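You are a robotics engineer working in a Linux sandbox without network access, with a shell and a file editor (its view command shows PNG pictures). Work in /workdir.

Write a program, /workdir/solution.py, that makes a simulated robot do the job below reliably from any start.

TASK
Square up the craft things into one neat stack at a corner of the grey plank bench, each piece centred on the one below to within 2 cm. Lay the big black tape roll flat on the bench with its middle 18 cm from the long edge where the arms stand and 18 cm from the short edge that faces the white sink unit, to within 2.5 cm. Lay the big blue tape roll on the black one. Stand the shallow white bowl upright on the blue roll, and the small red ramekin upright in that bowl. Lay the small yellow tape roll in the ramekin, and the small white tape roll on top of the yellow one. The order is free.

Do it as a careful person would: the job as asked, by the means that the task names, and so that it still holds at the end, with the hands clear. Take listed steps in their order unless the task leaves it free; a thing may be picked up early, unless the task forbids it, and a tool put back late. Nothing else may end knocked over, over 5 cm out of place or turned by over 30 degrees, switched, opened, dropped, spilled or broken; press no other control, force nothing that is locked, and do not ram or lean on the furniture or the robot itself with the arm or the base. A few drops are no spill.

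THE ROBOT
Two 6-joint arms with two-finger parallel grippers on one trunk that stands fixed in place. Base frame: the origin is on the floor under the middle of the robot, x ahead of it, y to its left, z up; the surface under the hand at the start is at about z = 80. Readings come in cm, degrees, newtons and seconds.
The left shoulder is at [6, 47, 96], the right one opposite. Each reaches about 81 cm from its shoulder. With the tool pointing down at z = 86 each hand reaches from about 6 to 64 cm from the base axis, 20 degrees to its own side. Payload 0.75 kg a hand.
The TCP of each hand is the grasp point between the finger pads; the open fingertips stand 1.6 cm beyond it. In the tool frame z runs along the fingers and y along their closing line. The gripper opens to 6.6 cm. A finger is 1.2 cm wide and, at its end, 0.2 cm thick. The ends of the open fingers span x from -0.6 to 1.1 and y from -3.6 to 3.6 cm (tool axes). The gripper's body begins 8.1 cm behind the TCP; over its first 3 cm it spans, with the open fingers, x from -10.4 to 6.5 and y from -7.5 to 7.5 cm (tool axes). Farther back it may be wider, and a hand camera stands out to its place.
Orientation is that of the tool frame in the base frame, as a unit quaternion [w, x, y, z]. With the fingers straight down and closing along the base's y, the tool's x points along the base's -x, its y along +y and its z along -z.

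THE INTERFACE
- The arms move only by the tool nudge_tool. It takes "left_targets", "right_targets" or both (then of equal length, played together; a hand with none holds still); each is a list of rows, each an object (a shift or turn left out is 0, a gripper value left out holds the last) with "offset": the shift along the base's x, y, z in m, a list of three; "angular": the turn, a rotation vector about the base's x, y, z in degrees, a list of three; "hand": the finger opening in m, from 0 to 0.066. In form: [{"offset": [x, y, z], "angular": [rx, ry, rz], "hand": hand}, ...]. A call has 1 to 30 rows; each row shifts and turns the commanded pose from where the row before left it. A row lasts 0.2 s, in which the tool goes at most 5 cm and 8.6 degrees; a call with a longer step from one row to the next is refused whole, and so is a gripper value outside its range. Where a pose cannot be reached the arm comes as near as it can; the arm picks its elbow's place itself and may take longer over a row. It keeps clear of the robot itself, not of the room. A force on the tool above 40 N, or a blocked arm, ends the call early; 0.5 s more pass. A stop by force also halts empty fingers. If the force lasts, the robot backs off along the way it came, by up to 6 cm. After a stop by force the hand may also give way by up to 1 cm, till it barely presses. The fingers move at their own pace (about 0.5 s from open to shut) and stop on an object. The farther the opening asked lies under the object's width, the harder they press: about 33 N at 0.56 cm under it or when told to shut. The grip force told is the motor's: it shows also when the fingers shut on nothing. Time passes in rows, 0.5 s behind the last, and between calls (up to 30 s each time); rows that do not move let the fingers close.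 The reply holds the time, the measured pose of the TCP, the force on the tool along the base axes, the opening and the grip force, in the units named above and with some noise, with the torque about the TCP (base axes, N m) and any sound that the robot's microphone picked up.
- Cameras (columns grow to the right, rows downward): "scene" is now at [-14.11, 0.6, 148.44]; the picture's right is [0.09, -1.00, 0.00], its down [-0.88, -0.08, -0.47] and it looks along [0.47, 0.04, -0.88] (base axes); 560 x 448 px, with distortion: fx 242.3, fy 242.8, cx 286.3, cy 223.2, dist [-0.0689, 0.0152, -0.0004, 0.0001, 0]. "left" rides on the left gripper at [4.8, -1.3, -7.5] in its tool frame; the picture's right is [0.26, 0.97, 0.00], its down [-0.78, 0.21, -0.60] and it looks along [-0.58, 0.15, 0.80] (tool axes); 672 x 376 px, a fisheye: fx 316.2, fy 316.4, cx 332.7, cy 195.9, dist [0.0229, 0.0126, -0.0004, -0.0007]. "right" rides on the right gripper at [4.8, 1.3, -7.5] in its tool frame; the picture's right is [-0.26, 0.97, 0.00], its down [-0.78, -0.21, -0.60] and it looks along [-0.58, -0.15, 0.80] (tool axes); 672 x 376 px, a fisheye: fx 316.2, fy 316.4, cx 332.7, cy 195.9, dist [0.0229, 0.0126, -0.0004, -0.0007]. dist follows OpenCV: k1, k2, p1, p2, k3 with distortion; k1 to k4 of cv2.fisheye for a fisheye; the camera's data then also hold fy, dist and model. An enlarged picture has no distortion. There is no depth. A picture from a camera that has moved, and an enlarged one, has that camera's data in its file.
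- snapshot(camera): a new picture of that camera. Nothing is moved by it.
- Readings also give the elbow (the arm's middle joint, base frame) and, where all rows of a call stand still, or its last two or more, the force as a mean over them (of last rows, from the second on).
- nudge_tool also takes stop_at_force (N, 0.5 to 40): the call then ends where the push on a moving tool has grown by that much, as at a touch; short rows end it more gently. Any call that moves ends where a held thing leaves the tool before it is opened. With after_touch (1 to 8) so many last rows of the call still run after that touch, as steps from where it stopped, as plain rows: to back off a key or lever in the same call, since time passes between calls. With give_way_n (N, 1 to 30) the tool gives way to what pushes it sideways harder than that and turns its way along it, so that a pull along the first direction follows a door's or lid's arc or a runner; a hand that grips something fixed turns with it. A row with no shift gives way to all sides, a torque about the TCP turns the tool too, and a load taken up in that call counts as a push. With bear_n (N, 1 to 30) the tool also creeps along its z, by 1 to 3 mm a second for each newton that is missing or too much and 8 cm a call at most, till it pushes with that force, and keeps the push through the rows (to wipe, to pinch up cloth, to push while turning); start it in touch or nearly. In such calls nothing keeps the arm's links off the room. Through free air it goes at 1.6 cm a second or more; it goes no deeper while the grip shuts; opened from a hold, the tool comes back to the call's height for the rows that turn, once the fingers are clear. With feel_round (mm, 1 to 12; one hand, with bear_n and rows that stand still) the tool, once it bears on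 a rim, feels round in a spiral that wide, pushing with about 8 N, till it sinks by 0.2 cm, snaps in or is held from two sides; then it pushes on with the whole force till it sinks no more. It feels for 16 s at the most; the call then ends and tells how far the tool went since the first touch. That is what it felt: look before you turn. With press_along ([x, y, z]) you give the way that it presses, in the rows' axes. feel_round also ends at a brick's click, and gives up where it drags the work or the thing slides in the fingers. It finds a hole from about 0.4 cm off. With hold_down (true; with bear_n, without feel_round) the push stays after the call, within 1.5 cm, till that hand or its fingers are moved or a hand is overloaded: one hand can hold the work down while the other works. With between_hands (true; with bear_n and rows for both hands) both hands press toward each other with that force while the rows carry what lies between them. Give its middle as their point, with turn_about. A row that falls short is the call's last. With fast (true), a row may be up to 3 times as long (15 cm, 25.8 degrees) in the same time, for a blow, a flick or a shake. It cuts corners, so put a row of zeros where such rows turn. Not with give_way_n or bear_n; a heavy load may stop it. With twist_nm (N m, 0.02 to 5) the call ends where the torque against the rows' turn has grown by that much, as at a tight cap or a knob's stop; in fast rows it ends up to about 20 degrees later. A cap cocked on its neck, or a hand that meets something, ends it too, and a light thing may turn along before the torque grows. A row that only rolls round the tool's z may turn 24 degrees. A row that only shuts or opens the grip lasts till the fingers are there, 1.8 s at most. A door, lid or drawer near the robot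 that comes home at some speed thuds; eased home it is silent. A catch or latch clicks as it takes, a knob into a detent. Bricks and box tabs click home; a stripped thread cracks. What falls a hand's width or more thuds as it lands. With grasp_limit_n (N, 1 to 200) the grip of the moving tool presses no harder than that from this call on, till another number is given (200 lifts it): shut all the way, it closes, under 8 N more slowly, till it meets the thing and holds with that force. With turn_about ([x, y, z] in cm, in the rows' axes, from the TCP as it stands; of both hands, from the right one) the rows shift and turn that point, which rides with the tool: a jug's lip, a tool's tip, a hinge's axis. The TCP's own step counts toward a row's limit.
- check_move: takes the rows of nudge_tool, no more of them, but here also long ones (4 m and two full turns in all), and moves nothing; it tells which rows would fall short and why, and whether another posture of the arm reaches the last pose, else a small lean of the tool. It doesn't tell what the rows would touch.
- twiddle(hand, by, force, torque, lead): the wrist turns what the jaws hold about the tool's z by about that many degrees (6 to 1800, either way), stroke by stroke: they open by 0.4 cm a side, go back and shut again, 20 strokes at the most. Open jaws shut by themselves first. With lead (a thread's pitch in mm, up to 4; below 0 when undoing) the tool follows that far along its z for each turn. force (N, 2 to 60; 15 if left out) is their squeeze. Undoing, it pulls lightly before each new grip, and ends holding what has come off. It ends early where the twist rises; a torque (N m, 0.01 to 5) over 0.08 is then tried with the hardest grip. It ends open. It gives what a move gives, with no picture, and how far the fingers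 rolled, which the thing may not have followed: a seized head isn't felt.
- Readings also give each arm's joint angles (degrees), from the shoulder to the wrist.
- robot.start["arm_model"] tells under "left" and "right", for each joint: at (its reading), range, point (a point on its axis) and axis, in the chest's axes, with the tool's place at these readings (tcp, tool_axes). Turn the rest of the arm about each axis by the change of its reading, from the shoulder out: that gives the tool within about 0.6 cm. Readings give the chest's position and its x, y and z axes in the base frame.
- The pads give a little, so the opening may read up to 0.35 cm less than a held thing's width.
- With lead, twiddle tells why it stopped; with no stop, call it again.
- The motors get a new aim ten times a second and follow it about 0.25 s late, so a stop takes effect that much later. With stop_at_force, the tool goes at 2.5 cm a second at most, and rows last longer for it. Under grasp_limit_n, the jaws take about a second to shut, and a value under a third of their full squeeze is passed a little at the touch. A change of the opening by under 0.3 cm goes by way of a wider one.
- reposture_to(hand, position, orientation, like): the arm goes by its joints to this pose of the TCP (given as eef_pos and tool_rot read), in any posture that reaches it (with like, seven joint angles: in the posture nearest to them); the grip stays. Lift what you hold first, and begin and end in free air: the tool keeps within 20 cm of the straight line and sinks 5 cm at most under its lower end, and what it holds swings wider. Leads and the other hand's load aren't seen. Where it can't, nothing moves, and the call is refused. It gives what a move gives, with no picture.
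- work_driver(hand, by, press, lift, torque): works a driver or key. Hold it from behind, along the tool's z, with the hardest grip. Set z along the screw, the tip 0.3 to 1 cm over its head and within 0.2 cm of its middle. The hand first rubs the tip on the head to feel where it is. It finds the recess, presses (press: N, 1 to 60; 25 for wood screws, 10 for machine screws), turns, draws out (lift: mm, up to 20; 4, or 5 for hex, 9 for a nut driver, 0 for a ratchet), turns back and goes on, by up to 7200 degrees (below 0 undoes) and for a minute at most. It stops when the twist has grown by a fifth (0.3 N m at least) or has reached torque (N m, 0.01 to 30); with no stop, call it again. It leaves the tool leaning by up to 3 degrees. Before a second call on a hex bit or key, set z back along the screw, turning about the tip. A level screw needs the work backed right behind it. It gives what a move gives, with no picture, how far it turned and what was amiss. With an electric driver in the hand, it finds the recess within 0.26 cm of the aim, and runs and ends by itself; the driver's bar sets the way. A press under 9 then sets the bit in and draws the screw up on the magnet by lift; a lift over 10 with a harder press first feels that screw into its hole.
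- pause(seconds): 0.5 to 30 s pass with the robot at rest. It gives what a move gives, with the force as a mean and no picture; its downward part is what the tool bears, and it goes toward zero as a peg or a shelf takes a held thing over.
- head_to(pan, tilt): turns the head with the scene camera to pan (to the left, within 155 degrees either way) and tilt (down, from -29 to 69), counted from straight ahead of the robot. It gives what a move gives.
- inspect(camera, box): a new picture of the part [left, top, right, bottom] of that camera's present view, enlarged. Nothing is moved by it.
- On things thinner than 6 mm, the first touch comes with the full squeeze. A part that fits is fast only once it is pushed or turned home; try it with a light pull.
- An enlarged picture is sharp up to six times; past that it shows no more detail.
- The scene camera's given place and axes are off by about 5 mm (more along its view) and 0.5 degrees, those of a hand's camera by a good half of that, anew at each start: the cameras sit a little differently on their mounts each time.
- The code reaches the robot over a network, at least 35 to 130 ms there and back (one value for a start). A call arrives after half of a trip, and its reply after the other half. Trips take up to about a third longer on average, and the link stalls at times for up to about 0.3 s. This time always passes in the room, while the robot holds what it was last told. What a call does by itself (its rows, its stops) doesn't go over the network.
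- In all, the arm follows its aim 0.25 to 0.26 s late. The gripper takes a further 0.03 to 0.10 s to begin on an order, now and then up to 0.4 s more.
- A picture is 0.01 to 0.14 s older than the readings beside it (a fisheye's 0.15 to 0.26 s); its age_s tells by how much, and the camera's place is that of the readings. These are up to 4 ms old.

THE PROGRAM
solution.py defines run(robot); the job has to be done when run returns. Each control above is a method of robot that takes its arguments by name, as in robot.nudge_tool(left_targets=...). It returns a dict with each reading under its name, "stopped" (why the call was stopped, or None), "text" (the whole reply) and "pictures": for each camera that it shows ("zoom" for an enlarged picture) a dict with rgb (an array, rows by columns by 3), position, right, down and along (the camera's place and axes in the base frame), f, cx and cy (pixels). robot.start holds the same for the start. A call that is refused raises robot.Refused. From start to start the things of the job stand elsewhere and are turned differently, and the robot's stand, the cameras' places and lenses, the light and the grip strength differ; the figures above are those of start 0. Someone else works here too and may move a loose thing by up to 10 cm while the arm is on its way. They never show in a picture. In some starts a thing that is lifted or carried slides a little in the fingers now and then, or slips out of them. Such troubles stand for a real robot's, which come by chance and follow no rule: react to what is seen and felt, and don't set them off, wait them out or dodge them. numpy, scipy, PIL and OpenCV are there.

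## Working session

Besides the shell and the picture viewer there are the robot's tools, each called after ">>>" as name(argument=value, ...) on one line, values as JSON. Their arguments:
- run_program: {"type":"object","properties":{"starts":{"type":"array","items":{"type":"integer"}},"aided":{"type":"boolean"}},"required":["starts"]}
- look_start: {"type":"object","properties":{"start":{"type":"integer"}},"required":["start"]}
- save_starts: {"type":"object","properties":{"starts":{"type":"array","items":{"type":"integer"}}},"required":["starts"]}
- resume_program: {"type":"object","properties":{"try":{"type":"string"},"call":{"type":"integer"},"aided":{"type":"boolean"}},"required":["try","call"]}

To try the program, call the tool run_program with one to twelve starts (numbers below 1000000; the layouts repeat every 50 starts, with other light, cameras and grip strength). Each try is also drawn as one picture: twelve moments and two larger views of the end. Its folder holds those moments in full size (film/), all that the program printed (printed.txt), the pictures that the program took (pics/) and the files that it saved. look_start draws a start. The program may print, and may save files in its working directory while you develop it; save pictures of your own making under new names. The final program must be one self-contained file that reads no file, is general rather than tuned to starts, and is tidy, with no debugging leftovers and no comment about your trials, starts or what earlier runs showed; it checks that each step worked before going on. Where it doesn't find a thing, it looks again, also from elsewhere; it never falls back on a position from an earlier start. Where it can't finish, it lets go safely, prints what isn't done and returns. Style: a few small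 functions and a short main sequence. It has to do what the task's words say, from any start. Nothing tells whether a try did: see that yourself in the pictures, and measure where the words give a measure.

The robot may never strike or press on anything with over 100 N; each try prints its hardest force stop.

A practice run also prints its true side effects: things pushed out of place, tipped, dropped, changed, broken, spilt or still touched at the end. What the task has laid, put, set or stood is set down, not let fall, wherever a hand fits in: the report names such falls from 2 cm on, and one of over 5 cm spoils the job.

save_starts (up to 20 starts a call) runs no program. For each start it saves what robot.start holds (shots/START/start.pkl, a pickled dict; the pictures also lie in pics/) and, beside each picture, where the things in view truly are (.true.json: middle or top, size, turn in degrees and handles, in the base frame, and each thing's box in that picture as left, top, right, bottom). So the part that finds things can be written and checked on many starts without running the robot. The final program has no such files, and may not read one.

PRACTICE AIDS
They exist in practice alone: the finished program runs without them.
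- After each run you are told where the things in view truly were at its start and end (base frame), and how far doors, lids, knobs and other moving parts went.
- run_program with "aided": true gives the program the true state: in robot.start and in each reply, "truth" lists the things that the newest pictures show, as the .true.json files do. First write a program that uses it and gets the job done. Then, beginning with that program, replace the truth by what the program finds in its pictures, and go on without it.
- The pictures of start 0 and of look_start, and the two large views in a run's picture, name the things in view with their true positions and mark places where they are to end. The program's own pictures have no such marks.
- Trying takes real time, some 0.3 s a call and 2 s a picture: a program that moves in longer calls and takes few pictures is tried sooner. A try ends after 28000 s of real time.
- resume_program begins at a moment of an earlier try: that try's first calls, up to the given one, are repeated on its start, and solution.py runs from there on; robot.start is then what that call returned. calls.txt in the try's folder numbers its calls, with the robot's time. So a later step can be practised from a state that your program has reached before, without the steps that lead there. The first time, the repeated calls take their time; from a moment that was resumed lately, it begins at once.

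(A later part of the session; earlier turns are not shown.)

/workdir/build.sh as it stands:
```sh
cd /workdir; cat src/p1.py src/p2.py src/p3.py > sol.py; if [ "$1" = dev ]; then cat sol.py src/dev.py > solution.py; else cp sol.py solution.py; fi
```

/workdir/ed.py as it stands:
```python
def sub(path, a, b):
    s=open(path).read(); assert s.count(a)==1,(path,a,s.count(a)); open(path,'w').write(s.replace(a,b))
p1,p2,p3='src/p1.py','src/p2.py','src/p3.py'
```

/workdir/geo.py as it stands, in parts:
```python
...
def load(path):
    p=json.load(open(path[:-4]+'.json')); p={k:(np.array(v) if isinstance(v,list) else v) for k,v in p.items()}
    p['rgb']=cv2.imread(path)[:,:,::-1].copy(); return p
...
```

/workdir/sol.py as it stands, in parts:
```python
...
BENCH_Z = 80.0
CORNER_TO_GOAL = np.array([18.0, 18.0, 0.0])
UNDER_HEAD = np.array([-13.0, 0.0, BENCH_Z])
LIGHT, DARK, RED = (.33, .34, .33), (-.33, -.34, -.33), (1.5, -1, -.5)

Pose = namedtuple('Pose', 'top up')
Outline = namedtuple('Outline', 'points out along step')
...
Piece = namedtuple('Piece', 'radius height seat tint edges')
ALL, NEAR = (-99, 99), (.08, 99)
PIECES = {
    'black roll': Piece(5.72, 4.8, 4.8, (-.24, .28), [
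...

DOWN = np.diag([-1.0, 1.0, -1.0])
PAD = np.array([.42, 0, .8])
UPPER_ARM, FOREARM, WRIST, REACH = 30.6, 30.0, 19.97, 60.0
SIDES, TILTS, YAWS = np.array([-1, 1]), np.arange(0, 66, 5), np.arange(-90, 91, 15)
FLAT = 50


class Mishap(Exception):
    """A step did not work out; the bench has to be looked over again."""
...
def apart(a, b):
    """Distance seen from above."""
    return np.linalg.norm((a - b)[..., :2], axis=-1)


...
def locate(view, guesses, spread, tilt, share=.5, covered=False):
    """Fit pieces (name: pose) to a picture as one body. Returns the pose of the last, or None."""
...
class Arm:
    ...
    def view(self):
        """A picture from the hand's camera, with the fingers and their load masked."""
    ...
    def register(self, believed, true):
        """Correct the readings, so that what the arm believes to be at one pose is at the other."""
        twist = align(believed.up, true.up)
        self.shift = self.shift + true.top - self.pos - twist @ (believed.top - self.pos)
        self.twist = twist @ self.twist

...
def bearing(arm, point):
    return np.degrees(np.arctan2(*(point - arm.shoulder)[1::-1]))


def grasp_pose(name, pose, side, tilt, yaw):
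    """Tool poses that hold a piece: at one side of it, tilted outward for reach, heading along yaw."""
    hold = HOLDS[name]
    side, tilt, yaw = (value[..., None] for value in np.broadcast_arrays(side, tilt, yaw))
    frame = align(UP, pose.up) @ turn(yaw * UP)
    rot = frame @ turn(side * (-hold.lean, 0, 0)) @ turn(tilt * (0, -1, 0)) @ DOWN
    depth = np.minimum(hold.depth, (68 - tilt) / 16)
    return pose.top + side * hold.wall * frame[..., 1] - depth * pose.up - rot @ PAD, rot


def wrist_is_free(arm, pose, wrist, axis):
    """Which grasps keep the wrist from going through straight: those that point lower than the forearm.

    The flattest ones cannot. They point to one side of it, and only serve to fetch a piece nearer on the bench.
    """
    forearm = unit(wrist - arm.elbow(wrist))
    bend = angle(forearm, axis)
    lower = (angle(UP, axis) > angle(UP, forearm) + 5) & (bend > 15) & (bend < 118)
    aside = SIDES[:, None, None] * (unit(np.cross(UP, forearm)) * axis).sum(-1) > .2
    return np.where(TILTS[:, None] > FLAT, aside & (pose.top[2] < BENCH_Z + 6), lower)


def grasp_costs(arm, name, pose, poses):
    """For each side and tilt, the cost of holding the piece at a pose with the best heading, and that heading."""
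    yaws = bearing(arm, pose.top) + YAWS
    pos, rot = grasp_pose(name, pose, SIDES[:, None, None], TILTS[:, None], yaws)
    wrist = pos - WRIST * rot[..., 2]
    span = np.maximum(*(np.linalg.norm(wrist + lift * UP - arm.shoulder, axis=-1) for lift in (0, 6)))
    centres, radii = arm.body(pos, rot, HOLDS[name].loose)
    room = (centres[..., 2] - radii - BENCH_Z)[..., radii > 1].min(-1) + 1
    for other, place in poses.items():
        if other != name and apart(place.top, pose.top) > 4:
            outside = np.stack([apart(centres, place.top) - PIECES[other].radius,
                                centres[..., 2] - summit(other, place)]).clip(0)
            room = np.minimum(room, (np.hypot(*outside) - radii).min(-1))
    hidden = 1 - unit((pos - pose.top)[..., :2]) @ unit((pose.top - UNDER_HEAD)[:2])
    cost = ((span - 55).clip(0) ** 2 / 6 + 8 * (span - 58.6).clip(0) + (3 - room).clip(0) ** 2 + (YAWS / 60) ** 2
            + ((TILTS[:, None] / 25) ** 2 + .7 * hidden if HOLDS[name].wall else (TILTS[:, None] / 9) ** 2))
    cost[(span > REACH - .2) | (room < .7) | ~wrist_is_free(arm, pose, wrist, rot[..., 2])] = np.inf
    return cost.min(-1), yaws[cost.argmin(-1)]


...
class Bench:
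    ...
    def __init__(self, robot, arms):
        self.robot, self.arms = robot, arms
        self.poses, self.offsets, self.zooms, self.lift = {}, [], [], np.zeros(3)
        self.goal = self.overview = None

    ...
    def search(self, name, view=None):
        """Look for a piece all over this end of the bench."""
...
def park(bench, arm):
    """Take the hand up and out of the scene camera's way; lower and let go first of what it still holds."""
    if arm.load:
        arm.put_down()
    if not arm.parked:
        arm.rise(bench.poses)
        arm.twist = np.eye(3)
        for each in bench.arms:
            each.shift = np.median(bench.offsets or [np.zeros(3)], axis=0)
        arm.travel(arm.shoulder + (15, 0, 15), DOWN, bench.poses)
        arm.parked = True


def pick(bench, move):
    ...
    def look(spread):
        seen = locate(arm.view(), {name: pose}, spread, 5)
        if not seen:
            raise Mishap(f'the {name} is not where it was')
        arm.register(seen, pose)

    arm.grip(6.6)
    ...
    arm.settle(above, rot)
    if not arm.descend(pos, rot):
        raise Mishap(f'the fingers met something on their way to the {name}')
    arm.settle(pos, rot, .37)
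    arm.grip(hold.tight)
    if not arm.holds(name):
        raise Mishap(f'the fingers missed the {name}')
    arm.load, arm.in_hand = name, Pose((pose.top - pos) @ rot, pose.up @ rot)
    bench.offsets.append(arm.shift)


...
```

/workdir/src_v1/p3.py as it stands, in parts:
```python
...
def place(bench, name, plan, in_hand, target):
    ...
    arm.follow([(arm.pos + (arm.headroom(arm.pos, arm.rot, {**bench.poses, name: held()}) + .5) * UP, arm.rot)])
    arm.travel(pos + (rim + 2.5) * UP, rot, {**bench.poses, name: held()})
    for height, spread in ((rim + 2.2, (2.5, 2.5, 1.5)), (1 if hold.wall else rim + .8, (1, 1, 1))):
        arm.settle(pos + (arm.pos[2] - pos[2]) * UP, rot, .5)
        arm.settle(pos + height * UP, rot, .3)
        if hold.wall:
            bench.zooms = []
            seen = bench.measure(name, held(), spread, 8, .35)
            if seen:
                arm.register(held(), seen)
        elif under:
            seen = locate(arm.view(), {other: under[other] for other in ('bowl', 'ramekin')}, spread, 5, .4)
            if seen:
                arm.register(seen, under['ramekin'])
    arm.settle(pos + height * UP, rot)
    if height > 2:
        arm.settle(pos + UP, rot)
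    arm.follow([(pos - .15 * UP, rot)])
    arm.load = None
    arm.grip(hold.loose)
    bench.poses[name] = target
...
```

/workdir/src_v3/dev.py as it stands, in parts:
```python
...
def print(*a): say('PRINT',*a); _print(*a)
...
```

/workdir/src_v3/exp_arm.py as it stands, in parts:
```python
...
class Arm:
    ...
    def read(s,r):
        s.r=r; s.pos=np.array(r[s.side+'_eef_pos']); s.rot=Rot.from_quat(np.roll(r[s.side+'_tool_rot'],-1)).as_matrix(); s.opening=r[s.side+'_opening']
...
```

```bash
cd /workdir && sed -n '/MOVE ramekin left/,/MOVE yellow/p' runs/025_start310/log.txt | grep -v "survey" | cut -c1-170 | sed -n 9,62p
```

```text
 140       c103 settle 3 cmd [-0.81  0.45  2.74] miss [ 0.54 -0.09  0.33] F [21.4, -16.9, -4.8] o 2.43
 141       c104 settle 2 cmd [-0.54  0.09 -0.33] miss [-0.01 -0.04  0.17] F [20.5, -17.8, -4.3] o 2.43
 143       c105 descend 6 cmd [-0.29  0.29 -6.29] miss [-0.23 -0.09  0.19] F [4.5, -5.1, 6.7] o 2.43
 144       c106 grip 3 cmd [0. 0. 0.] miss  F [3.9, -4.1, 7.3] o 0.65
 144   picked, shift [ 3.56 -4.    0.31] twist [-2.15 -0.07  0.  ] opening 0.65
 145       c107 rise 3 cmd [ 0.31 -0.26  5.25] miss [-0.36  0.38 -1.53] F [-0.8, 1.1, -13.0] o 0.6
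 149       c108 travel 14 cmd [-17.75  -9.13  13.86] miss [ 1.23 -0.81  1.57] F [15.7, -19.0, -1.3] o 0.6
 150       c109 settle 2 cmd [-1.23  0.81  0.  ] miss [0.03 0.04 0.25] F [15.6, -17.6, -2.1] o 0.6
 151       c110 settle 3 cmd [-0.   -0.08 -5.03] miss [-0.34  0.23  0.5 ] F [3.3, -2.6, 5.7] o 0.6
 152       c111 settle 2 cmd [ 0.34 -0.23 -0.5 ] miss [-0.16  0.05 -0.33] F [-2.0, 4.0, 1.8] o 0.6
 152    #48 place zoom ['ramekin'] d [ 1.89 -1.05 -0.44] up [-0.05  0.04] q 0.19/1.00 FAIL
 152    #49 place zoom ['ramekin'] d [-2.55  3.57 -1.64] up [ 0.03 -0.1 ] q 0.42/1.00 FAIL
 152 PRINT Trying again: the ramekin could not be lined up with the stack.
 154       c113 rise 3 cmd [-0.04  0.05  2.8 ] miss [ 0.02  0.16 -0.83] F [-1.7, 2.2, -11.7] o 0.6
 157       c114 travel 16 cmd [ 18.55   8.61 -11.9 ] miss [-0.65 -0.01  0.22] F [-17.7, 15.5, 1.0] o 0.6
 158       c115 settle 2 cmd [0.65 0.01 0.  ] miss [-0.05 -0.06 -0.11] F [-17.4, 14.6, 1.3] o 0.6
 159       c116 settle 2 cmd [ 0.05  0.06 -1.46] miss [ 0.36 -0.16  0.63] F [-1.2, 0.4, 4.4] o 0.6
 160       c117 settle 2 cmd [-0.36  0.16 -0.63] miss [0.21 0.   0.09] F [4.6, -4.3, 5.3] o 0.6
 160    #50 place zoom ['ramekin'] d [ 2.19 -1.13  0.05] up [-0.04  0.11] q 0.25/1.00 FAIL
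 160    #51 place zoom ['ramekin'] d [-4.84  3.43 -0.27] up [-0.07 -0.04] q 0.78/1.00 FAIL
 162       c119 settle 2 cmd [-0.21 -0.   -1.29] miss [-0.08  0.06 -0.04] F [-0.8, 0.5, 3.0] o 0.6
 162    #52 place zoom ['ramekin'] d [ 0.14 -0.78  1.14] up [-0.11  0.09] q 0.22/1.00 FAIL
 162    #53 place zoom ['ramekin'] d [-4.76  3.43 -0.33] up [-0.06 -0.04] q 0.75/1.00 FAIL
 164       c121 descend 3 cmd [ 0.08 -0.06 -1.16] miss [0.06 0.18 0.42] F [-9.2, 8.2, 6.6] o 0.67
 166       c122 grip 3 cmd [0. 0. 0.] miss  F [0.2, -0.5, 0.5] o 2.44
 166   placed, shift [ 3.56 -4.    0.31] twist [-2.15 -0.07  0.  ] miss [0.14 0.22 0.19]
 167       c123 rise 4 cmd [ 0.32 -0.26  7.47] miss [-0.27  0.02 -0.87] F [-1.3, 2.4, -9.5] o 2.44
 172       c124 travel 24 cmd [-35.69  37.8   23.22] miss [ 1.01 -0.63  3.14] F [2.6, -1.7, -9.8] o 2.44
 172 built 3 goal [37.94 -5.04 80.  ] whi[ 38.  -19.3  81.9] yel[45.3 29.3 81.9] ram[54.3  4.8 84.6] bow[38.1 -5.3 91.6] blu[38.1 -5.3 87.3] bla[38.2 -5.4 84.8]
 172 MOVE ramekin left cost 2.9 [1, 25] yaw -25 -43 to [38.12 -5.34 92.4 ] 0.0s
 176       c130 grip 3 cmd [0. 0. 0.] miss  F [0.5, 0.2, 0.2] o 6.57
 182       c131 travel 23 cmd [ 29.49 -37.27 -23.71] miss [-0.02  0.37 -0.59] F [-16.7, 15.9, 0.3] o 6.57
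 182    #62 pick hand ['ramekin'] d [ 0.04 -0.   -0.12] up [ 0.02 -0.03] q 0.80/0.80 
 184       c133 travel 6 cmd [ 5.58 -0.35 -2.06] miss [-0.24 -0.26  0.02] F [-18.0, 13.9, -0.1] o 6.57
 185       c134 settle 2 cmd [ 0.24  0.26 -1.02] miss [ 0.26 -0.21  0.61] F [5.0, -3.7, 6.4] o 6.57
 186       c135 settle 2 cmd [-0.26  0.21 -0.61] miss [ 0.01  0.09 -0.18] F [-5.4, 3.7, 3.4] o 6.57
 186    #63 pick hand ['ramekin'] d [-0.06  0.09 -0.11] up [-0.02  0.  ] q 0.42/0.44 
 187       c137 grip 3 cmd [0. 0. 0.] miss  F [4.0, -3.9, 5.9] o 2.42
 189       c138 descend 5 cmd [-0.11 -0.02 -3.33] miss [0.08 0.19 0.09] F [7.2, -4.9, 5.5] o 2.42
 190       c139 grip 3 cmd [0. 0. 0.] miss  F [1.0, -1.3, 5.4] o 0.42
 190   picked, shift [-0.32 -0.75  0.29] twist [-1.41 -0.23  0.01] opening 0.42
 192       c140 rise 3 cmd [ 0.33 -0.26  5.44] miss [-0.3   0.27 -1.16] F [-1.0, 1.7, -11.3] o 0.42
 194       c141 travel 14 cmd [-14.97 -11.29  13.43] miss [8.2  4.76 1.36] F [-21.6, 25.2, -9.2] o 0.0
 194 STOPPED stopped in row 11 (left hand): the held thing left the tool; the commanded pose is now the measured one
 194 PRINT STOPPED place c141  (left hand): the held thing left the tool; the comma
 194 PRINT Trying again: the ramekin slipped out of the fingers.
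 196       c142 grip 3 cmd [0. 0. 0.] miss  F [12.9, -14.9, 7.8] o 2.39
 198       c143 rise 3 cmd [ 0.13 -0.14 -1.78] miss [ 0.13 -0.14 -2.52] F [-23.2, 24.3, -9.6] o 2.39
 203       c144 travel 25 cmd [-28.77  43.94  15.24] miss [0.41 0.03 2.91] F [5.1, -1.3, -5.0] o 2.39
 203 built 3 goal [37.94 -5.04 80.  ] whi[ 38.  -19.3  81.9] yel[45.3 29.3 81.9] ram[57.3  9.5 84.6] bow[38.1 -5.3 91.6] blu[38.1 -5.3 87.3] bla[38.2 -5.4 84.8]
 203 MOVE ramekin left cost 3.8 [1, 25] yaw -20 -43 to [38.12 -5.34 92.4 ] 0.0s
 207       c150 grip 3 cmd [0. 0. 0.] miss  F [2.0, -0.1, 1.1] o 6.56
 212       c151 travel 23 cmd [ 32.8  -33.54 -23.48] miss [ 0.09  0.23 -0.79] F [-18.0, 13.4, 0.1] o 6.56
 212    #72 pick hand ['ramekin'] d [-0.06 -0.09 -0.06] up [ 0.02 -0.03] q 0.81/0.81 
```

```bash
cd /workdir && sed -n '/MOVE ramekin left/,/MOVE yellow/p' runs/025_start310/log.txt | cut -c1-170 | sed -n 1,8p; python - <<'E'
import re,glob,numpy as np
np.set_printoptions(suppress=True,precision=2,linewidth=200)
S=[];P=[];Q={}
for f in sorted(glob.glob('runs/0[12][0-9]_*/log.txt')):
    if int(f[5:8])<18 or '019_' in f: continue
    prev=None
    for l in open(f):
        m=re.search(r'(picked|placed), shift \[(.*?)\] twist \[(.*?)\]',l)
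        if m: (S if m[1]=='picked' else P).append((np.array(m[2].split(),float),np.array(m[3].split(),float),f[5:17]))
        m=re.search(r"#(\d+) pick hand \['(.*?)'\] d \[(.*?)\].*q (\S+)/(\S+) ?(FAIL)?",l)
        if m: Q.setdefault((m[2],bool(m[6])),[]).append((round(float(m[4])/float(m[5]),2),float(m[4]),round(float(np.hypot(*np.array(m[3].split(),float)[:2])),1),f[5:17],m[1]))
for T in(S,P):
    T.sort(key=lambda t:-np.hypot(*t[0][:2])); print(len(T),[(t[0],t[2]) for t in T[:6]]); print('z',np.percentile([t[0][2] for t in T],[0,1,50,99,100]),'twist',np.percentile([np.linalg.norm(t[1]) for t in T],[50,90,99,100]))
for k,v in sorted(Q.items()): print(k,len(v),sorted(v,reverse=k[1])[:4])
E
```

```text
 126 MOVE ramekin left cost 6.3 [1, 40] yaw -25 -73 to [38.12 -5.34 92.4 ] 0.0s
 129       c96 grip 3 cmd [0. 0. 0.] miss  F [1.7, 0.3, 0.8] o 6.57
 134       c97 travel 25 cmd [ 33.22 -40.75 -24.7 ] miss [-0.08  0.73 -0.72] F [-15.0, 14.7, 2.2] o 6.57
 134    #46 pick hand ['ramekin'] d [-2.94  2.64 -0.3 ] up [ 0.   -0.04] q 0.67/0.69 
 136       c99 travel 5 cmd [ 3.73  1.38 -0.77] miss [-0.25 -0.36  0.  ] F [-17.9, 14.6, 1.0] o 6.57
 137       c100 settle 2 cmd [ 0.25  0.36 -1.  ] miss [0.06 0.03 0.02] F [-14.0, 12.2, 4.2] o 6.57
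 137    #47 pick hand ['ramekin'] d [-0.99  0.73  0.1 ] up [-0. -0.] q 0.41/0.41 
 139       c102 grip 3 cmd [0. 0. 0.] miss  F [-14.0, 11.5, 3.0] o 2.43
324 [(array([ 3.56, -4.  ,  0.31]), '025_start310'), (array([ 1.78,  2.09, -0.65]), '018_start201'), (array([-1.31,  1.73,  0.58]), '018_start220'), (array([-1.33,  1.59,  0.07]), '018_start220'), (array([ 1.51, -1.35,  0.04]), '020_start239'), (array([ 0.36, -1.96,  0.33]), '021_start246')]
z [-0.84 -0.62  0.05  0.82  1.35] twist [1.99 4.55 6.89 9.84]
317 [(array([ 3.56, -4.  ,  0.31]), '025_start310'), (array([ 1.56,  1.56, -0.29]), '018_start201'), (array([ 1.75, -1.08, -0.06]), '020_start239'), (array([ 1.88, -0.52, -0.83]), '020_start243'), (array([-1.84, -0.47,  0.1 ]), '020_start238'), (array([-0.86,  1.68,  0.32]), '020_start231')]
z [-3.07 -1.13  0.02  0.95  1.53] twist [ 2.5   5.49  9.25 10.44]
('black roll', False) 93 [(0.52, 0.44, 0.2, '020_start238', '374'), (0.53, 0.38, 0.0, '020_start238', '375'), (0.81, 0.64, 1.5, '025_start307', '14'), (0.83, 0.69, 0.7, '018_start201', '14')]
('black roll', True) 5 [(0.29, 0.18, 1.0, '018_start222', '15'), (0.28, 0.18, 1.2, '018_start228', '14'), (0.26, 0.19, 1.2, '020_start243', '14'), (0.22, 0.11, 1.5, '020_start236', '15')]
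('blue roll', False) 99 [(0.84, 0.49, 0.0, '020_start238', '417'), (0.89, 0.49, 0.2, '021_start246', '25'), (0.89, 0.8, 0.1, '020_start238', '416'), (0.91, 0.49, 0.0, '025_start313', '25')]
('blue roll', True) 6 [(1.0, 0.8, 4.7, '018_start226', '25'), (1.0, 0.6, 4.4, '021_start244', '31'), (0.99, 0.81, 5.2, '018_start201', '24'), (0.18, 0.1, 0.5, '025_start308', '24')]
('bowl', False) 95 [(0.54, 0.42, 2.3, '020_start238', '34'), (0.73, 0.35, 0.5, '020_start236', '54'), (0.77, 0.67, 1.1, '020_start238', '496'), (0.8, 0.4, 0.5, '018_start230', '43')]
('bowl', True) 1 [(0.26, 0.13, 0.4, '020_start238', '35')]
('ramekin', False) 104 [(0.81, 0.67, 0.4, '024_start246', '86'), (0.84, 0.84, 0.6, '023_start244', '149'), (0.87, 0.75, 0.3, '023_start244', '150'), (0.9, 0.77, 0.1, '020_start238', '114')]
('ramekin', True) 1 [(0.26, 0.23, 2.3, '020_start244', '71')]
('white roll', False) 114 [(0.76, 0.75, 0.1, '021_start238', '76'), (0.83, 0.83, 0.1, '025_start313', '77'), (0.85, 0.82, 0.4, '020_start241', '86'), (0.86, 0.84, 0.2, '018_start223', '78')]
('white roll', True) 2 [(0.45, 0.45, 0.4, '020_start238', '86'), (0.25, 0.24, 1.1, '025_start306', '69')]
('yellow roll', False) 173 [(0.58, 0.58, 0.1, '020_start238', '488'), (0.66, 0.66, 0.2, '018_start230', '65'), (0.7, 0.7, 1.0, '018_start230', '64'), (0.74, 0.74, 0.2, '020_start238', '445')]
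('yellow roll', True) 4 [(0.45, 0.45, 0.2, '020_start238', '481'), (0.27, 0.26, 1.3, '025_start307', '58'), (0.22, 0.22, 0.1, '025_start305', '66'), (0.19, 0.19, 1.3, '021_start245', '64')]
```

```bash
cd /workdir && cat > t31.py <<'E'
import re,glob,sys,collections,numpy as np
D=collections.defaultdict(list)
for f in sorted(glob.glob('runs/0[1-9][0-9]_*/log.txt')):
    if int(f[5:8])<18 or '019_' in f: continue
    cur=None
    for l in open(f):
        m=re.search(r'MOVE (.*?) (left|right) cost \S+ \[(.*?), (.*?)\]',l)
        if m: cur=dict(name=m[1],tilt=int(m[4]),run=f[5:17],slip='')
        m=re.search(r'picked,.*opening (\S+)',l)
        if m: cur['o']=float(m[1]); D[cur['name']].append(cur)
        m=re.search(r'STOPPED stopped in row (\d+).*left the tool',l)
        if m: cur['slip']+='row'+m[1]
        if 'slipped' in l: cur['slip']+='!'
for k,v in D.items():
    print(k,len(v),'opening pct',np.percentile([c['o'] for c in v],[0,10,50,90,100]).round(2),'slips',[(c['run'],c['tilt'],c['o'],c['slip']) for c in v if c['slip']])
print(sorted((c['o'],c['tilt'],c['slip']) for c in D['ramekin']))
E
python t31.py; grep -B9 "picked, shift \[ 1.78" runs/018_start201/log.txt | cut -c1-150 | grep "#\|MOVE"; grep "picked" runs/018_start201/log.txt | cut -c1-60
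```

```text
black roll 44 opening pct [1.71 1.72 1.84 1.96 2.04] slips []
blue roll 48 opening pct [1.52 1.54 1.66 1.8  1.9 ] slips [('021_start242', 40, 1.85, 'row9!'), ('021_start244', 25, 1.55, '!')]
white roll 56 opening pct [1.3  1.4  1.64 1.82 1.89] slips []
bowl 47 opening pct [0.33 0.37 0.45 0.51 1.14] slips []
ramekin 51 opening pct [0.41 0.44 0.58 0.7  0.91] slips [('023_start244', 5, 0.44, 'row11!'), ('025_start310', 25, 0.42, 'row11!')]
yellow roll 78 opening pct [1.13 1.31 1.63 1.89 2.12] slips []
[(0.41, 5, ''), (0.41, 10, ''), (0.42, 0, ''), (0.42, 10, ''), (0.42, 25, 'row11!'), (0.44, 5, 'row11!'), (0.45, 20, ''), (0.47, 25, ''), (0.47, 30, ''), (0.48, 35, ''), (0.5, 35, ''), (0.51, 25, ''), (0.52, 30, ''), (0.53, 20, ''), (0.53, 35, ''), (0.53, 35, ''), (0.54, 30, ''), (0.54, 40, ''), (0.55, 30, ''), (0.55, 35, ''), (0.56, 20, ''), (0.56, 30, ''), (0.56, 40, ''), (0.57, 20, ''), (0.57, 30, ''), (0.58, 25, ''), (0.6, 30, ''), (0.6, 40, ''), (0.62, 25, ''), (0.62, 30, ''), (0.63, 40, ''), (0.63, 40, ''), (0.64, 30, ''), (0.65, 35, ''), (0.65, 40, ''), (0.66, 30, ''), (0.66, 45, ''), (0.67, 35, ''), (0.67, 35, ''), (0.67, 35, ''), (0.67, 35, ''), (0.67, 65, ''), (0.68, 40, ''), (0.68, 40, ''), (0.68, 65, ''), (0.7, 40, ''), (0.71, 40, ''), (0.74, 40, ''), (0.76, 40, ''), (0.77, 40, ''), (0.91, 40, '')]
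 188    #65 pick hand ['ramekin'] d [0.22 0.27 0.04] up [-0.01 -0.01] q 0.49/0.49 
  34   picked, shift [0.38 0.95 0.23] twist [-1.82  5.35  0.
  83   picked, shift [-0.32  0.54  0.07] twist [-3.42 -2.37 
 122   picked, shift [ 0.2   0.22 -0.31] twist [-3.21 -2.72 
 153   picked, shift [0.27 0.55 0.8 ] twist [-4.54  2.13 -0.
 194   picked, shift [ 1.78  2.09 -0.65] twist [-1.21  5.09 
 240   picked, shift [ 0.7   1.3  -0.01] twist [0.57 4.31 0.
 279   picked, shift [ 0.15  0.25 -0.52] twist [-2.49 -2.53 
```

```bash
cd /workdir && python - <<'E'
from ed import *
sub(p3,'''        if not seen:
            raise Mishap(f'the {name} is not where it was')
        arm.register(seen, pose)
''','''        if seen:
            arm.register(seen, pose)
        if not seen or apart(arm.shift, 0) > ARM_ERROR + arm.setbacks[name].max():
            raise Mishap(f'the {name} is not where it was')
''')
sub(p3,"self.poses, self.offsets, self.zooms, self.lift = {}, [], [], np.zeros(3)","self.poses, self.zooms, self.shifts, self.lift = {}, [], [np.zeros(3)], np.zeros(3)")
sub(p3,"np.median(bench.offsets or [np.zeros(3)], axis=0)","np.median(bench.shifts, axis=0)")
sub(p3,"bench.offsets.append","bench.shifts.append")
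sub(p1,'''FLAT = 50
''','''FLAT = 50
ARM_ERROR = 3.0
''')
E
bash build.sh dev; awk 'length>120{print FILENAME": "FNR": "length}' sol.py; wc -l sol.py
```

```text
887 sol.py
```

```bash
cd /workdir && python - <<'E'
from ed import *
sub(p1,'''DOWN = np.diag([-1.0, 1.0, -1.0])
PAD = np.array([.42, 0, .8])
UPPER_ARM, FOREARM, WRIST, REACH = 30.6, 30.0, 19.97, 60.0
SIDES, TILTS, YAWS = np.array([-1, 1]), np.arange(0, 66, 5), np.arange(-90, 91, 15)
FLAT = 50
ARM_ERROR = 3.0
''','''DOWN = np.diag([-1.0, 1.0, -1.0])               # the tool, pointing down
PAD = np.array([.42, 0, .8])                    # the middle of the pads, in the tool's axes
UPPER_ARM, FOREARM, WRIST = 30.6, 30.0, 19.97   # shoulder to elbow, to wrist, to TCP
REACH = 60.0                                    # shoulder to wrist, with the elbow still a little bent
ARM_ERROR = 3.0                                 # how far a hand may truly be from its reading

# The grasps to choose from: side of the piece, outward tilt of the tool, and heading from the shoulder's bearing.
SIDES, TILTS, YAWS = np.array([-1, 1]), np.arange(0, 66, 5), np.arange(-90, 91, 15)
FLAT = 50
''')
sub(p1,'''UNDER_HEAD = np.array([-13.0, 0.0, BENCH_Z])
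LIGHT, DARK, RED = (.33, .34, .33), (-.33, -.34, -.33), (1.5, -1, -.5)
''','''UNDER_HEAD = np.array([-13.0, 0.0, BENCH_Z])
''')
sub(p1,'''ALL, NEAR = (-99, 99), (.08, 99)
''','''LIGHT, DARK, RED = (.33, .34, .33), (-.33, -.34, -.33), (1.5, -1, -.5)
ALL, NEAR = (-99, 99), (.08, 99)
''')
sub(p2,'''    The flattest ones cannot. They point to one side of it, and only serve to fetch a piece nearer on the bench.
''','''    Those tilted beyond FLAT point to one side of it instead, and only serve to fetch a far piece nearer.
''')
sub(p2,'''    """For each side and tilt, the cost of holding the piece at a pose with the best heading, and that heading."""
''','''    """For each side and tilt, the cost of holding the piece at a pose with the best heading, and that heading.

    Costly are a stretched arm, little room round the hand, a turned or tilted tool, and a hand that hides its load.
    """
''')
sub(p2,'''    """Tool poses that hold a piece: at one side of it, tilted outward for reach, heading along yaw."""
''','''    """Tool poses that hold a piece at one side, heading along yaw; the more tilted for reach, the less deep."""
''')
sub(p3,'''        seen = locate(arm.view(), {name: pose}, spread, 5)
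''','''        seen = locate(arm.view(), {name: pose}, spread, 5)
''')
E
bash build.sh dev; awk 'length>120{print FILENAME": "FNR": "length}' sol.py; python - <<'E'
import ast,re
s=open('/workdir/sol.py').read(); t=ast.parse(s)
names=[n.name for n in ast.walk(t) if isinstance(n,(ast.FunctionDef,ast.ClassDef))]+[x.id for n in t.body if isinstance(n,ast.Assign) for y in n.targets for x in ast.walk(y) if isinstance(x,ast.Name)]
print('used once:',[n for n in names if len(re.findall(r'\b'+n+r'\b',s))<2])
print(sorted(((n.end_lineno-n.lineno+1,n.name) for n in ast.walk(t) if isinstance(n,ast.FunctionDef)),reverse=True)[:8])
E
```

```text
used once: []
[(33, 'fit'), (30, 'pick'), (21, 'grasp_costs'), (19, 'place'), (18, 'next_move'), (17, 'run'), (17, 'rows'), (17, 'find_goal')]
```

>>> run_program(starts=[315,316,317,318,319,324,325,333,340,344,347,348])

```text
start 315: the program ran to its end; ended at 343 s after 245 calls; force stops 0; side effects: none; picture: runs/026_start315/film.png
truly, at the start (base frame, cm): duct tape middle [39.9, 8.1, 82.4], turned -171.0 degrees; bench top top [62.5, 57.0, 80.0], turned -90.0 degrees; masking tape middle [56.9, -17.6, 81.2], turned 170.0 degrees; shallow bowl middle [55.2, 27.1, 82.2], turned -77.0 degrees; ramekin middle [57.2, 1.3, 82.3], turned 175.0 degrees; dish top [55.2, 27.1, 80.5], turned -77.0 degrees; insulating tape middle [33.6, 29.6, 80.9], turned 123.0 degrees; ramekin top [57.2, 1.3, 80.8], turned 175.0 degrees; insulating tape middle [38.0, -16.9, 80.9], turned 74.0 degrees
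truly, at the end (base frame, cm): duct tape middle [38.5, -5.1, 82.4], turned -150.0 degrees; bench top top [62.5, 57.0, 80.0], turned -90.0 degrees; masking tape middle [38.6, -4.8, 86.0], turned -155.0 degrees; shallow bowl middle [38.7, -4.8, 89.5], turned -70.0 degrees; ramekin middle [38.2, -4.9, 90.1], turned 128.0 degrees; dish top [38.7, -4.8, 87.8], turned -70.0 degrees; insulating tape middle [38.4, -4.6, 89.5], turned 36.0 degrees; ramekin top [38.2, -4.9, 88.6], turned 128.0 degrees; insulating tape middle [38.2, -4.8, 91.4], turned 143.0 degrees
truly, parts that move: air pump dial turns from 0 (shut) to 90 (open) degrees: 0 at the start, 0 to 0 on the way, 0 at the end
Trying again: the yellow roll is not where it was.
The stack is done.
blaL15 bluR15 whiR0* bowL15 ramL35 yelL0* yelL0* yelR10 whiR5

start 316: the program ran to its end; ended at 306 s after 220 calls; force stops 0; side effects: none; picture: runs/026_start316/film.png
truly, at the start (base frame, cm): duct tape middle [30.3, 2.7, 82.4], turned 78.0 degrees; bench top top [62.5, 52.0, 80.0], turned -90.0 degrees; masking tape middle [66.2, -23.0, 81.2], turned -161.0 degrees; shallow bowl middle [58.4, 22.1, 82.2], turned -164.0 degrees; ramekin middle [53.3, -2.4, 82.3], turned -31.0 degrees; dish top [58.4, 22.1, 80.5], turned -164.0 degrees; insulating tape middle [26.3, 19.9, 80.9], turned 120.0 degrees; ramekin top [53.3, -2.4, 80.8], turned -31.0 degrees; insulating tape middle [52.6, -18.8, 80.9], turned -83.0 degrees
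truly, at the end (base frame, cm): duct tape middle [38.8, -9.9, 82.4], turned 61.0 degrees; bench top top [62.5, 52.0, 80.0], turned -90.0 degrees; masking tape middle [39.0, -9.8, 86.0], turned -104.0 degrees; shallow bowl middle [39.4, -10.0, 89.5], turned -156.0 degrees; ramekin middle [39.0, -9.8, 90.1], turned -22.0 degrees; dish top [39.4, -10.0, 87.8], turned -156.0 degrees; insulating tape middle [38.8, -9.6, 89.5], turned 67.0 degrees; ramekin top [39.0, -9.8, 88.6], turned -22.0 degrees; insulating tape middle [38.9, -9.5, 91.4], turned -48.0 degrees
truly, parts that move: air pump dial turns from 0 (shut) to 90 (open) degrees: 0 at the start, 0 to 0 on the way, 0 at the end
Trying again: the ramekin is not where it was.
The stack is done.
blaR5 bluR25 bowL20 ramL40 ramL30 yelL0* yelR0 whiR0

start 317: the program ran to its end; ended at 327 s after 231 calls; force stops 0; side effects: none; picture: runs/026_start317/film.png
truly, at the start (base frame, cm): duct tape middle [27.6, -1.0, 82.4], turned 102.0 degrees; bench top top [62.5, 47.0, 80.0], turned -90.0 degrees; masking tape middle [63.0, -27.7, 81.2], turned 106.0 degrees; shallow bowl middle [62.0, 7.8, 82.2], turned 86.0 degrees; ramekin middle [62.2, -11.6, 82.3], turned 62.0 degrees; dish top [62.0, 7.8, 80.5], turned 86.0 degrees; insulating tape middle [26.9, 16.1, 80.9], turned 151.0 degrees; ramekin top [62.2, -11.6, 80.8], turned 62.0 degrees; insulating tape middle [33.6, -27.1, 80.9], turned 160.0 degrees
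truly, at the end (base frame, cm): duct tape middle [38.6, -14.8, 82.4], turned 83.0 degrees; bench top top [62.5, 47.0, 80.0], turned -90.0 degrees; masking tape middle [38.4, -14.8, 86.0], turned 148.0 degrees; shallow bowl middle [38.6, -14.9, 89.5], turned 69.0 degrees; ramekin middle [38.4, -14.5, 90.1], turned 104.0 degrees; dish top [38.6, -14.9, 87.8], turned 69.0 degrees; insulating tape middle [38.3, -14.7, 89.5], turned 162.0 degrees; ramekin top [38.4, -14.5, 88.6], turned 104.0 degrees; insulating tape middle [38.2, -14.2, 91.4], turned 165.0 degrees
truly, parts that move: air pump dial turns from 0 (shut) to 90 (open) degrees: 0 at the start, 0 to 0 on the way, 0 at the end
The stack is done.
blaR0 bluR15 whiR0* bowL35 ramR30 yelL0* yelR10 whiR0

start 318: the program ran to its end; ended at 316 s after 223 calls; force stops 0; side effects: none; picture: runs/026_start318/film.png
truly, at the start (base frame, cm): duct tape middle [36.0, 9.0, 82.4], turned -90.0 degrees; bench top top [62.5, 57.0, 80.0], turned -90.0 degrees; masking tape middle [61.5, -13.8, 81.2], turned -159.0 degrees; shallow bowl middle [64.3, 17.8, 82.2], turned 66.0 degrees; ramekin middle [54.9, 1.6, 82.3], turned -95.0 degrees; dish top [64.3, 17.8, 80.5], turned 66.0 degrees; insulating tape middle [30.8, 30.5, 80.9], turned 84.0 degrees; ramekin top [54.9, 1.6, 80.8], turned -95.0 degrees; insulating tape middle [28.6, -15.9, 80.9], turned -7.0 degrees
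truly, at the end (base frame, cm): duct tape middle [38.5, -4.7, 82.4], turned -83.0 degrees; bench top top [62.5, 57.0, 80.0], turned -90.0 degrees; masking tape middle [38.7, -4.6, 86.0], turned -108.0 degrees; shallow bowl middle [38.8, -4.7, 89.5], turned 19.0 degrees; ramekin middle [38.3, -4.8, 90.1], turned -131.0 degrees; dish top [38.8, -4.7, 87.8], turned 19.0 degrees; insulating tape middle [38.3, -4.7, 89.5], turned -47.0 degrees; ramekin top [38.3, -4.8, 88.6], turned -131.0 degrees; insulating tape middle [38.3, -4.7, 91.4], turned -51.0 degrees
truly, parts that move: air pump dial turns from 0 (shut) to 90 (open) degrees: 0 at the start, 0 to 0 on the way, 0 at the end
Trying again: the yellow roll is not where it was.
The stack is done.
blaL15 bluR25 bowL20 ramL30 yelL5* yelL5* yelR5 whiR5

start 319: the program ran to its end; ended at 318 s after 212 calls; force stops 0; side effects: none; picture: runs/026_start319/film.png
truly, at the start (base frame, cm): duct tape middle [41.3, 8.1, 82.4], turned -89.0 degrees; bench top top [67.5, 57.0, 80.0], turned -90.0 degrees; masking tape middle [64.5, -12.7, 81.2], turned -139.0 degrees; shallow bowl middle [65.7, 20.8, 82.2], turned 171.0 degrees; ramekin middle [58.4, 3.2, 82.3], turned -150.0 degrees; dish top [65.7, 20.8, 80.5], turned 171.0 degrees; insulating tape middle [43.6, 22.4, 80.9], turned -122.0 degrees; ramekin top [58.4, 3.2, 80.8], turned -150.0 degrees; insulating tape middle [33.3, -19.5, 80.9], turned 161.0 degrees
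truly, at the end (base frame, cm): duct tape middle [43.2, -5.5, 82.4], turned -68.0 degrees; bench top top [67.5, 57.0, 80.0], turned -90.0 degrees; masking tape middle [43.2, -5.6, 86.0], turned -94.0 degrees; shallow bowl middle [43.6, -6.1, 89.5], turned 136.0 degrees; ramekin middle [42.8, -6.0, 90.1], turned -170.0 degrees; dish top [43.6, -6.1, 87.8], turned 136.0 degrees; insulating tape middle [43.1, -5.6, 89.5], turned 123.0 degrees; ramekin top [42.8, -6.0, 88.6], turned -170.0 degrees; insulating tape middle [42.6, -6.0, 91.4], turned -152.0 degrees
truly, parts that move: air pump dial turns from 0 (shut) to 90 (open) degrees: 0 at the start, 0 to 0 on the way, 0 at the end
The stack is done.
blaL25 bluR35 bowL20 ramL35 yelL5* yelR10 whiR5

start 324: the program ran to its end; ended at 297 s after 207 calls; force stops 0; side effects: none; picture: runs/026_start324/film.png
truly, at the start (base frame, cm): duct tape middle [33.7, 12.2, 82.4], turned -1.0 degrees; bench top top [62.5, 67.0, 80.0], turned -90.0 degrees; masking tape middle [51.5, -7.3, 81.2], turned -1.0 degrees; shallow bowl middle [56.0, 27.4, 82.2], turned -87.0 degrees; ramekin middle [67.1, 12.3, 82.3], turned -26.0 degrees; dish top [56.0, 27.4, 80.5], turned -87.0 degrees; insulating tape middle [28.6, 32.6, 80.9], turned 86.0 degrees; insulating tape middle [38.7, -8.1, 80.9], turned -63.0 degrees
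truly, at the end (base frame, cm): duct tape middle [38.6, 4.9, 82.4], turned -4.0 degrees; bench top top [62.5, 67.0, 80.0], turned -90.0 degrees; masking tape middle [38.5, 4.9, 86.0], turned 2.0 degrees; shallow bowl middle [38.7, 4.9, 89.5], turned -101.0 degrees; ramekin middle [38.7, 4.6, 90.1], turned -89.0 degrees; dish top [38.7, 4.9, 87.8], turned -101.0 degrees; insulating tape middle [38.6, 4.6, 89.5], turned 67.0 degrees; ramekin top [38.7, 4.6, 88.6], turned -89.0 degrees; insulating tape middle [38.6, 4.7, 91.4], turned 9.0 degrees
truly, parts that move: air pump dial turns from 0 (shut) to 90 (open) degrees: 0 at the start, 0 to 0 on the way, 0 at the end
The stack is done.
blaL0 bluR20 whiR0* bowL5 ramL40 yelL5 whiL5

start 325: the program ran to its end; ended at 372 s after 263 calls; force stops 0; side effects: none; picture: runs/026_start325/film.png
truly, at the start (base frame, cm): duct tape middle [36.0, 9.0, 82.4], turned -90.0 degrees; bench top top [62.5, 57.0, 80.0], turned -90.0 degrees; masking tape middle [58.8, -17.5, 81.2], turned 61.0 degrees; shallow bowl middle [58.8, 26.0, 82.2], turned 108.0 degrees; ramekin middle [60.7, 0.0, 82.3], turned 122.0 degrees; dish top [58.8, 26.0, 80.5], turned 108.0 degrees; insulating tape middle [37.1, 20.1, 80.9], turned -87.0 degrees; ramekin top [60.7, 0.0, 80.8], turned 122.0 degrees; insulating tape middle [32.9, -15.3, 80.9], turned -85.0 degrees
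truly, at the end (base frame, cm): duct tape middle [38.3, -5.1, 82.4], turned -78.0 degrees; bench top top [62.5, 57.0, 80.0], turned -90.0 degrees; masking tape middle [38.2, -5.2, 86.0], turned 114.0 degrees; shallow bowl middle [38.4, -5.3, 89.5], turned 106.0 degrees; ramekin middle [37.9, -5.2, 90.1], turned 172.0 degrees; dish top [38.4, -5.3, 87.8], turned 106.0 degrees; insulating tape middle [37.7, -4.9, 89.5], turned 157.0 degrees; ramekin top [37.9, -5.2, 88.6], turned 172.0 degrees; insulating tape middle [37.8, -4.8, 91.4], turned -66.0 degrees
truly, parts that move: air pump dial turns from 0 (shut) to 90 (open) degrees: 0 at the start, 0 to 0 on the way, 0 at the end
Trying again: the white roll is not where it was.
Trying again: the ramekin is not where it was.
The stack is done.
blaL20 bluR15 whiR0* whiR5* bowL15 ramL45 ramR45 yelL5* yelR5 whiR5

start 333: the program ran to its end; ended at 346 s after 242 calls; force stops 0; side effects: none; picture: runs/026_start333/film.png
truly, at the start (base frame, cm): duct tape middle [41.4, -2.6, 82.4], turned 90.0 degrees; bench top top [62.5, 37.0, 80.0], turned -90.0 degrees; masking tape middle [61.9, -34.8, 81.2], turned -35.0 degrees; shallow bowl middle [58.6, 9.1, 82.2], turned 22.0 degrees; ramekin middle [67.9, -15.0, 82.3], turned 101.0 degrees; dish top [58.6, 9.1, 80.5], turned 22.0 degrees; insulating tape middle [39.0, 16.0, 80.9], turned -44.0 degrees; insulating tape middle [42.5, -39.1, 80.9], turned -22.0 degrees
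truly, at the end (base frame, cm): duct tape middle [38.8, -24.7, 82.4], turned 76.0 degrees; bench top top [62.5, 37.0, 80.0], turned -90.0 degrees; masking tape middle [38.5, -24.7, 86.0], turned -9.0 degrees; shallow bowl middle [38.6, -24.7, 89.5], turned -74.0 degrees; ramekin middle [38.0, -24.4, 90.1], turned 145.0 degrees; insulating tape middle [38.3, -24.1, 89.5], turned -93.0 degrees; ramekin top [38.0, -24.4, 88.6], turned 145.0 degrees; insulating tape middle [38.1, -24.1, 91.4], turned 39.0 degrees
truly, parts that move: air pump dial turns from 0 (shut) to 90 (open) degrees: 0 at the start, 0 to 0 on the way, 0 at the end
The stack is done.
blaR10 bluR10 bowL10* bowR5 ramR40 yelL0* yelR0 whiR0

start 340: the program ran to its end; ended at 267 s after 197 calls; force stops 0; side effects: none; picture: runs/026_start340/film.png
truly, at the start (base frame, cm): duct tape middle [35.8, 15.1, 82.4], turned 1.0 degrees; bench top top [67.5, 62.0, 80.0], turned -90.0 degrees; masking tape middle [67.4, -11.4, 81.2], turned -62.0 degrees; shallow bowl middle [63.9, 31.0, 82.2], turned 170.0 degrees; ramekin middle [59.3, 3.0, 82.3], turned -94.0 degrees; dish top [63.9, 31.0, 80.5], turned 170.0 degrees; insulating tape middle [40.6, 32.9, 80.9], turned 167.0 degrees; insulating tape middle [48.6, -14.0, 80.9], turned 6.0 degrees
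truly, at the end (base frame, cm): duct tape middle [43.4, 0.2, 82.4], turned 11.0 degrees; bench top top [67.5, 62.0, 80.0], turned -90.0 degrees; masking tape middle [43.2, 0.1, 86.0], turned -6.0 degrees; shallow bowl middle [43.3, -0.1, 89.5], turned 150.0 degrees; ramekin middle [42.8, 0.2, 90.1], turned -124.0 degrees; dish top [43.3, -0.1, 87.8], turned 150.0 degrees; insulating tape middle [42.7, 0.2, 89.5], turned 139.0 degrees; ramekin top [42.8, 0.2, 88.6], turned -124.0 degrees; insulating tape middle [42.8, 0.0, 91.4], turned 13.0 degrees
truly, parts that move: air pump dial turns from 0 (shut) to 90 (open) degrees: 0 at the start, 0 to 0 on the way, 0 at the end
Trying again: the white roll is not where it was.
The stack is done.
blaL15 bluR40 bowL10 ramL40 yelL15 whiR20 whiR20

start 344: the program ran to its end; ended at 485 s after 249 calls; force stops 0; side effects: none; picture: runs/026_start344/film.png
truly, at the start (base frame, cm): duct tape middle [39.7, 10.4, 82.4], turned 90.0 degrees; bench top top [62.5, 47.0, 80.0], turned -90.0 degrees; masking tape middle [67.8, -26.3, 81.2], turned 76.0 degrees; shallow bowl middle [61.8, 8.9, 82.2], turned -82.0 degrees; ramekin middle [65.8, -12.1, 82.3], turned 168.0 degrees; dish top [61.8, 8.9, 80.5], turned -82.0 degrees; insulating tape middle [47.0, 21.2, 80.9], turned -5.0 degrees; insulating tape middle [50.3, -22.6, 80.9], turned -43.0 degrees
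truly, at the end (base frame, cm): duct tape middle [38.8, -14.7, 82.4], turned 109.0 degrees; bench top top [62.5, 47.0, 80.0], turned -90.0 degrees; masking tape middle [38.7, -14.6, 86.0], turned 133.0 degrees; shallow bowl middle [39.2, -14.6, 89.5], turned -96.0 degrees; ramekin middle [39.1, -14.7, 90.1], turned -148.0 degrees; dish top [39.2, -14.6, 87.8], turned -96.0 degrees; insulating tape middle [39.2, -14.5, 89.5], turned -74.0 degrees; ramekin top [39.1, -14.7, 88.6], turned -148.0 degrees; insulating tape middle [39.1, -14.7, 91.4], turned 65.0 degrees
truly, parts that move: air pump dial turns from 0 (shut) to 90 (open) degrees: 0 at the start, 0 to 0 on the way, 0 at the end
The stack is done.
blaR30 bluR25 bowL35 ramR35 yelL0* yelR0 whiR0

start 347: the program ran to its end; ended at 316 s after 230 calls; force stops 0; side effects: none; picture: runs/026_start347/film.png
truly, at the start (base frame, cm): duct tape middle [36.0, -11.0, 82.4], turned -90.0 degrees; bench top top [62.5, 37.0, 80.0], turned -90.0 degrees; masking tape middle [55.2, -35.8, 81.2], turned 18.0 degrees; shallow bowl middle [59.7, 9.6, 82.2], turned 69.0 degrees; ramekin middle [69.1, -14.7, 82.3], turned -70.0 degrees; dish top [59.7, 9.6, 80.5], turned 69.0 degrees; insulating tape middle [39.9, 0.9, 80.9], turned 105.0 degrees; ramekin top [69.1, -14.7, 80.8], turned -70.0 degrees; insulating tape middle [40.1, -39.8, 80.9], turned 94.0 degrees
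truly, at the end (base frame, cm): duct tape middle [38.4, -24.9, 82.4], turned -106.0 degrees; bench top top [62.5, 37.0, 80.0], turned -90.0 degrees; masking tape middle [38.2, -24.8, 86.0], turned 24.0 degrees; shallow bowl middle [38.8, -24.8, 89.5], turned 144.0 degrees; ramekin middle [38.4, -24.5, 90.1], turned -31.0 degrees; dish top [38.8, -24.8, 87.8], turned 144.0 degrees; insulating tape middle [38.4, -24.5, 89.5], turned 85.0 degrees; ramekin top [38.4, -24.5, 88.6], turned -31.0 degrees; insulating tape middle [38.5, -24.3, 91.4], turned 162.0 degrees
truly, parts that move: air pump dial turns from 0 (shut) to 90 (open) degrees: 0 at the start, 0 to 0 on the way, 0 at the end
Trying again: the bowl is not where it was.
The stack is done.
blaR0 bluR0 bowL15* bowL5* bowR20 ramR40 yelR5 whiR0

start 348: the program ran to its end; ended at 385 s after 269 calls; force stops 0; side effects: none; picture: runs/026_start348/film.png
truly, at the start (base frame, cm): duct tape middle [41.0, 9.0, 82.4], turned -90.0 degrees; bench top top [67.5, 57.0, 80.0], turned -90.0 degrees; masking tape middle [69.8, -16.0, 81.2], turned 144.0 degrees; shallow bowl middle [69.3, 16.2, 82.2], turned -168.0 degrees; ramekin middle [55.2, 0.2, 82.3], turned -81.0 degrees; dish top [69.3, 16.2, 80.5], turned -168.0 degrees; insulating tape middle [34.2, 22.7, 80.9], turned -180.0 degrees; ramekin top [55.2, 0.2, 80.8], turned -81.0 degrees; insulating tape middle [39.6, -17.6, 80.9], turned 90.0 degrees
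truly, at the end (base frame, cm): duct tape middle [43.2, -4.9, 82.4], turned -53.0 degrees; bench top top [67.5, 57.0, 80.0], turned -90.0 degrees; masking tape middle [43.1, -4.7, 86.0], turned -160.0 degrees; shallow bowl middle [43.2, -4.8, 89.5], turned 133.0 degrees; ramekin middle [42.9, -4.7, 90.1], turned -98.0 degrees; dish top [43.2, -4.8, 87.8], turned 133.0 degrees; insulating tape middle [42.8, -4.6, 89.5], turned 80.0 degrees; ramekin top [42.9, -4.7, 88.6], turned -98.0 degrees; insulating tape middle [42.8, -4.7, 91.4], turned 51.0 degrees
The stack is done.
blaL20 bluR40 ramL35* whiR0* bowL30 ramL30 yelL5* yelR10 whiR10
```

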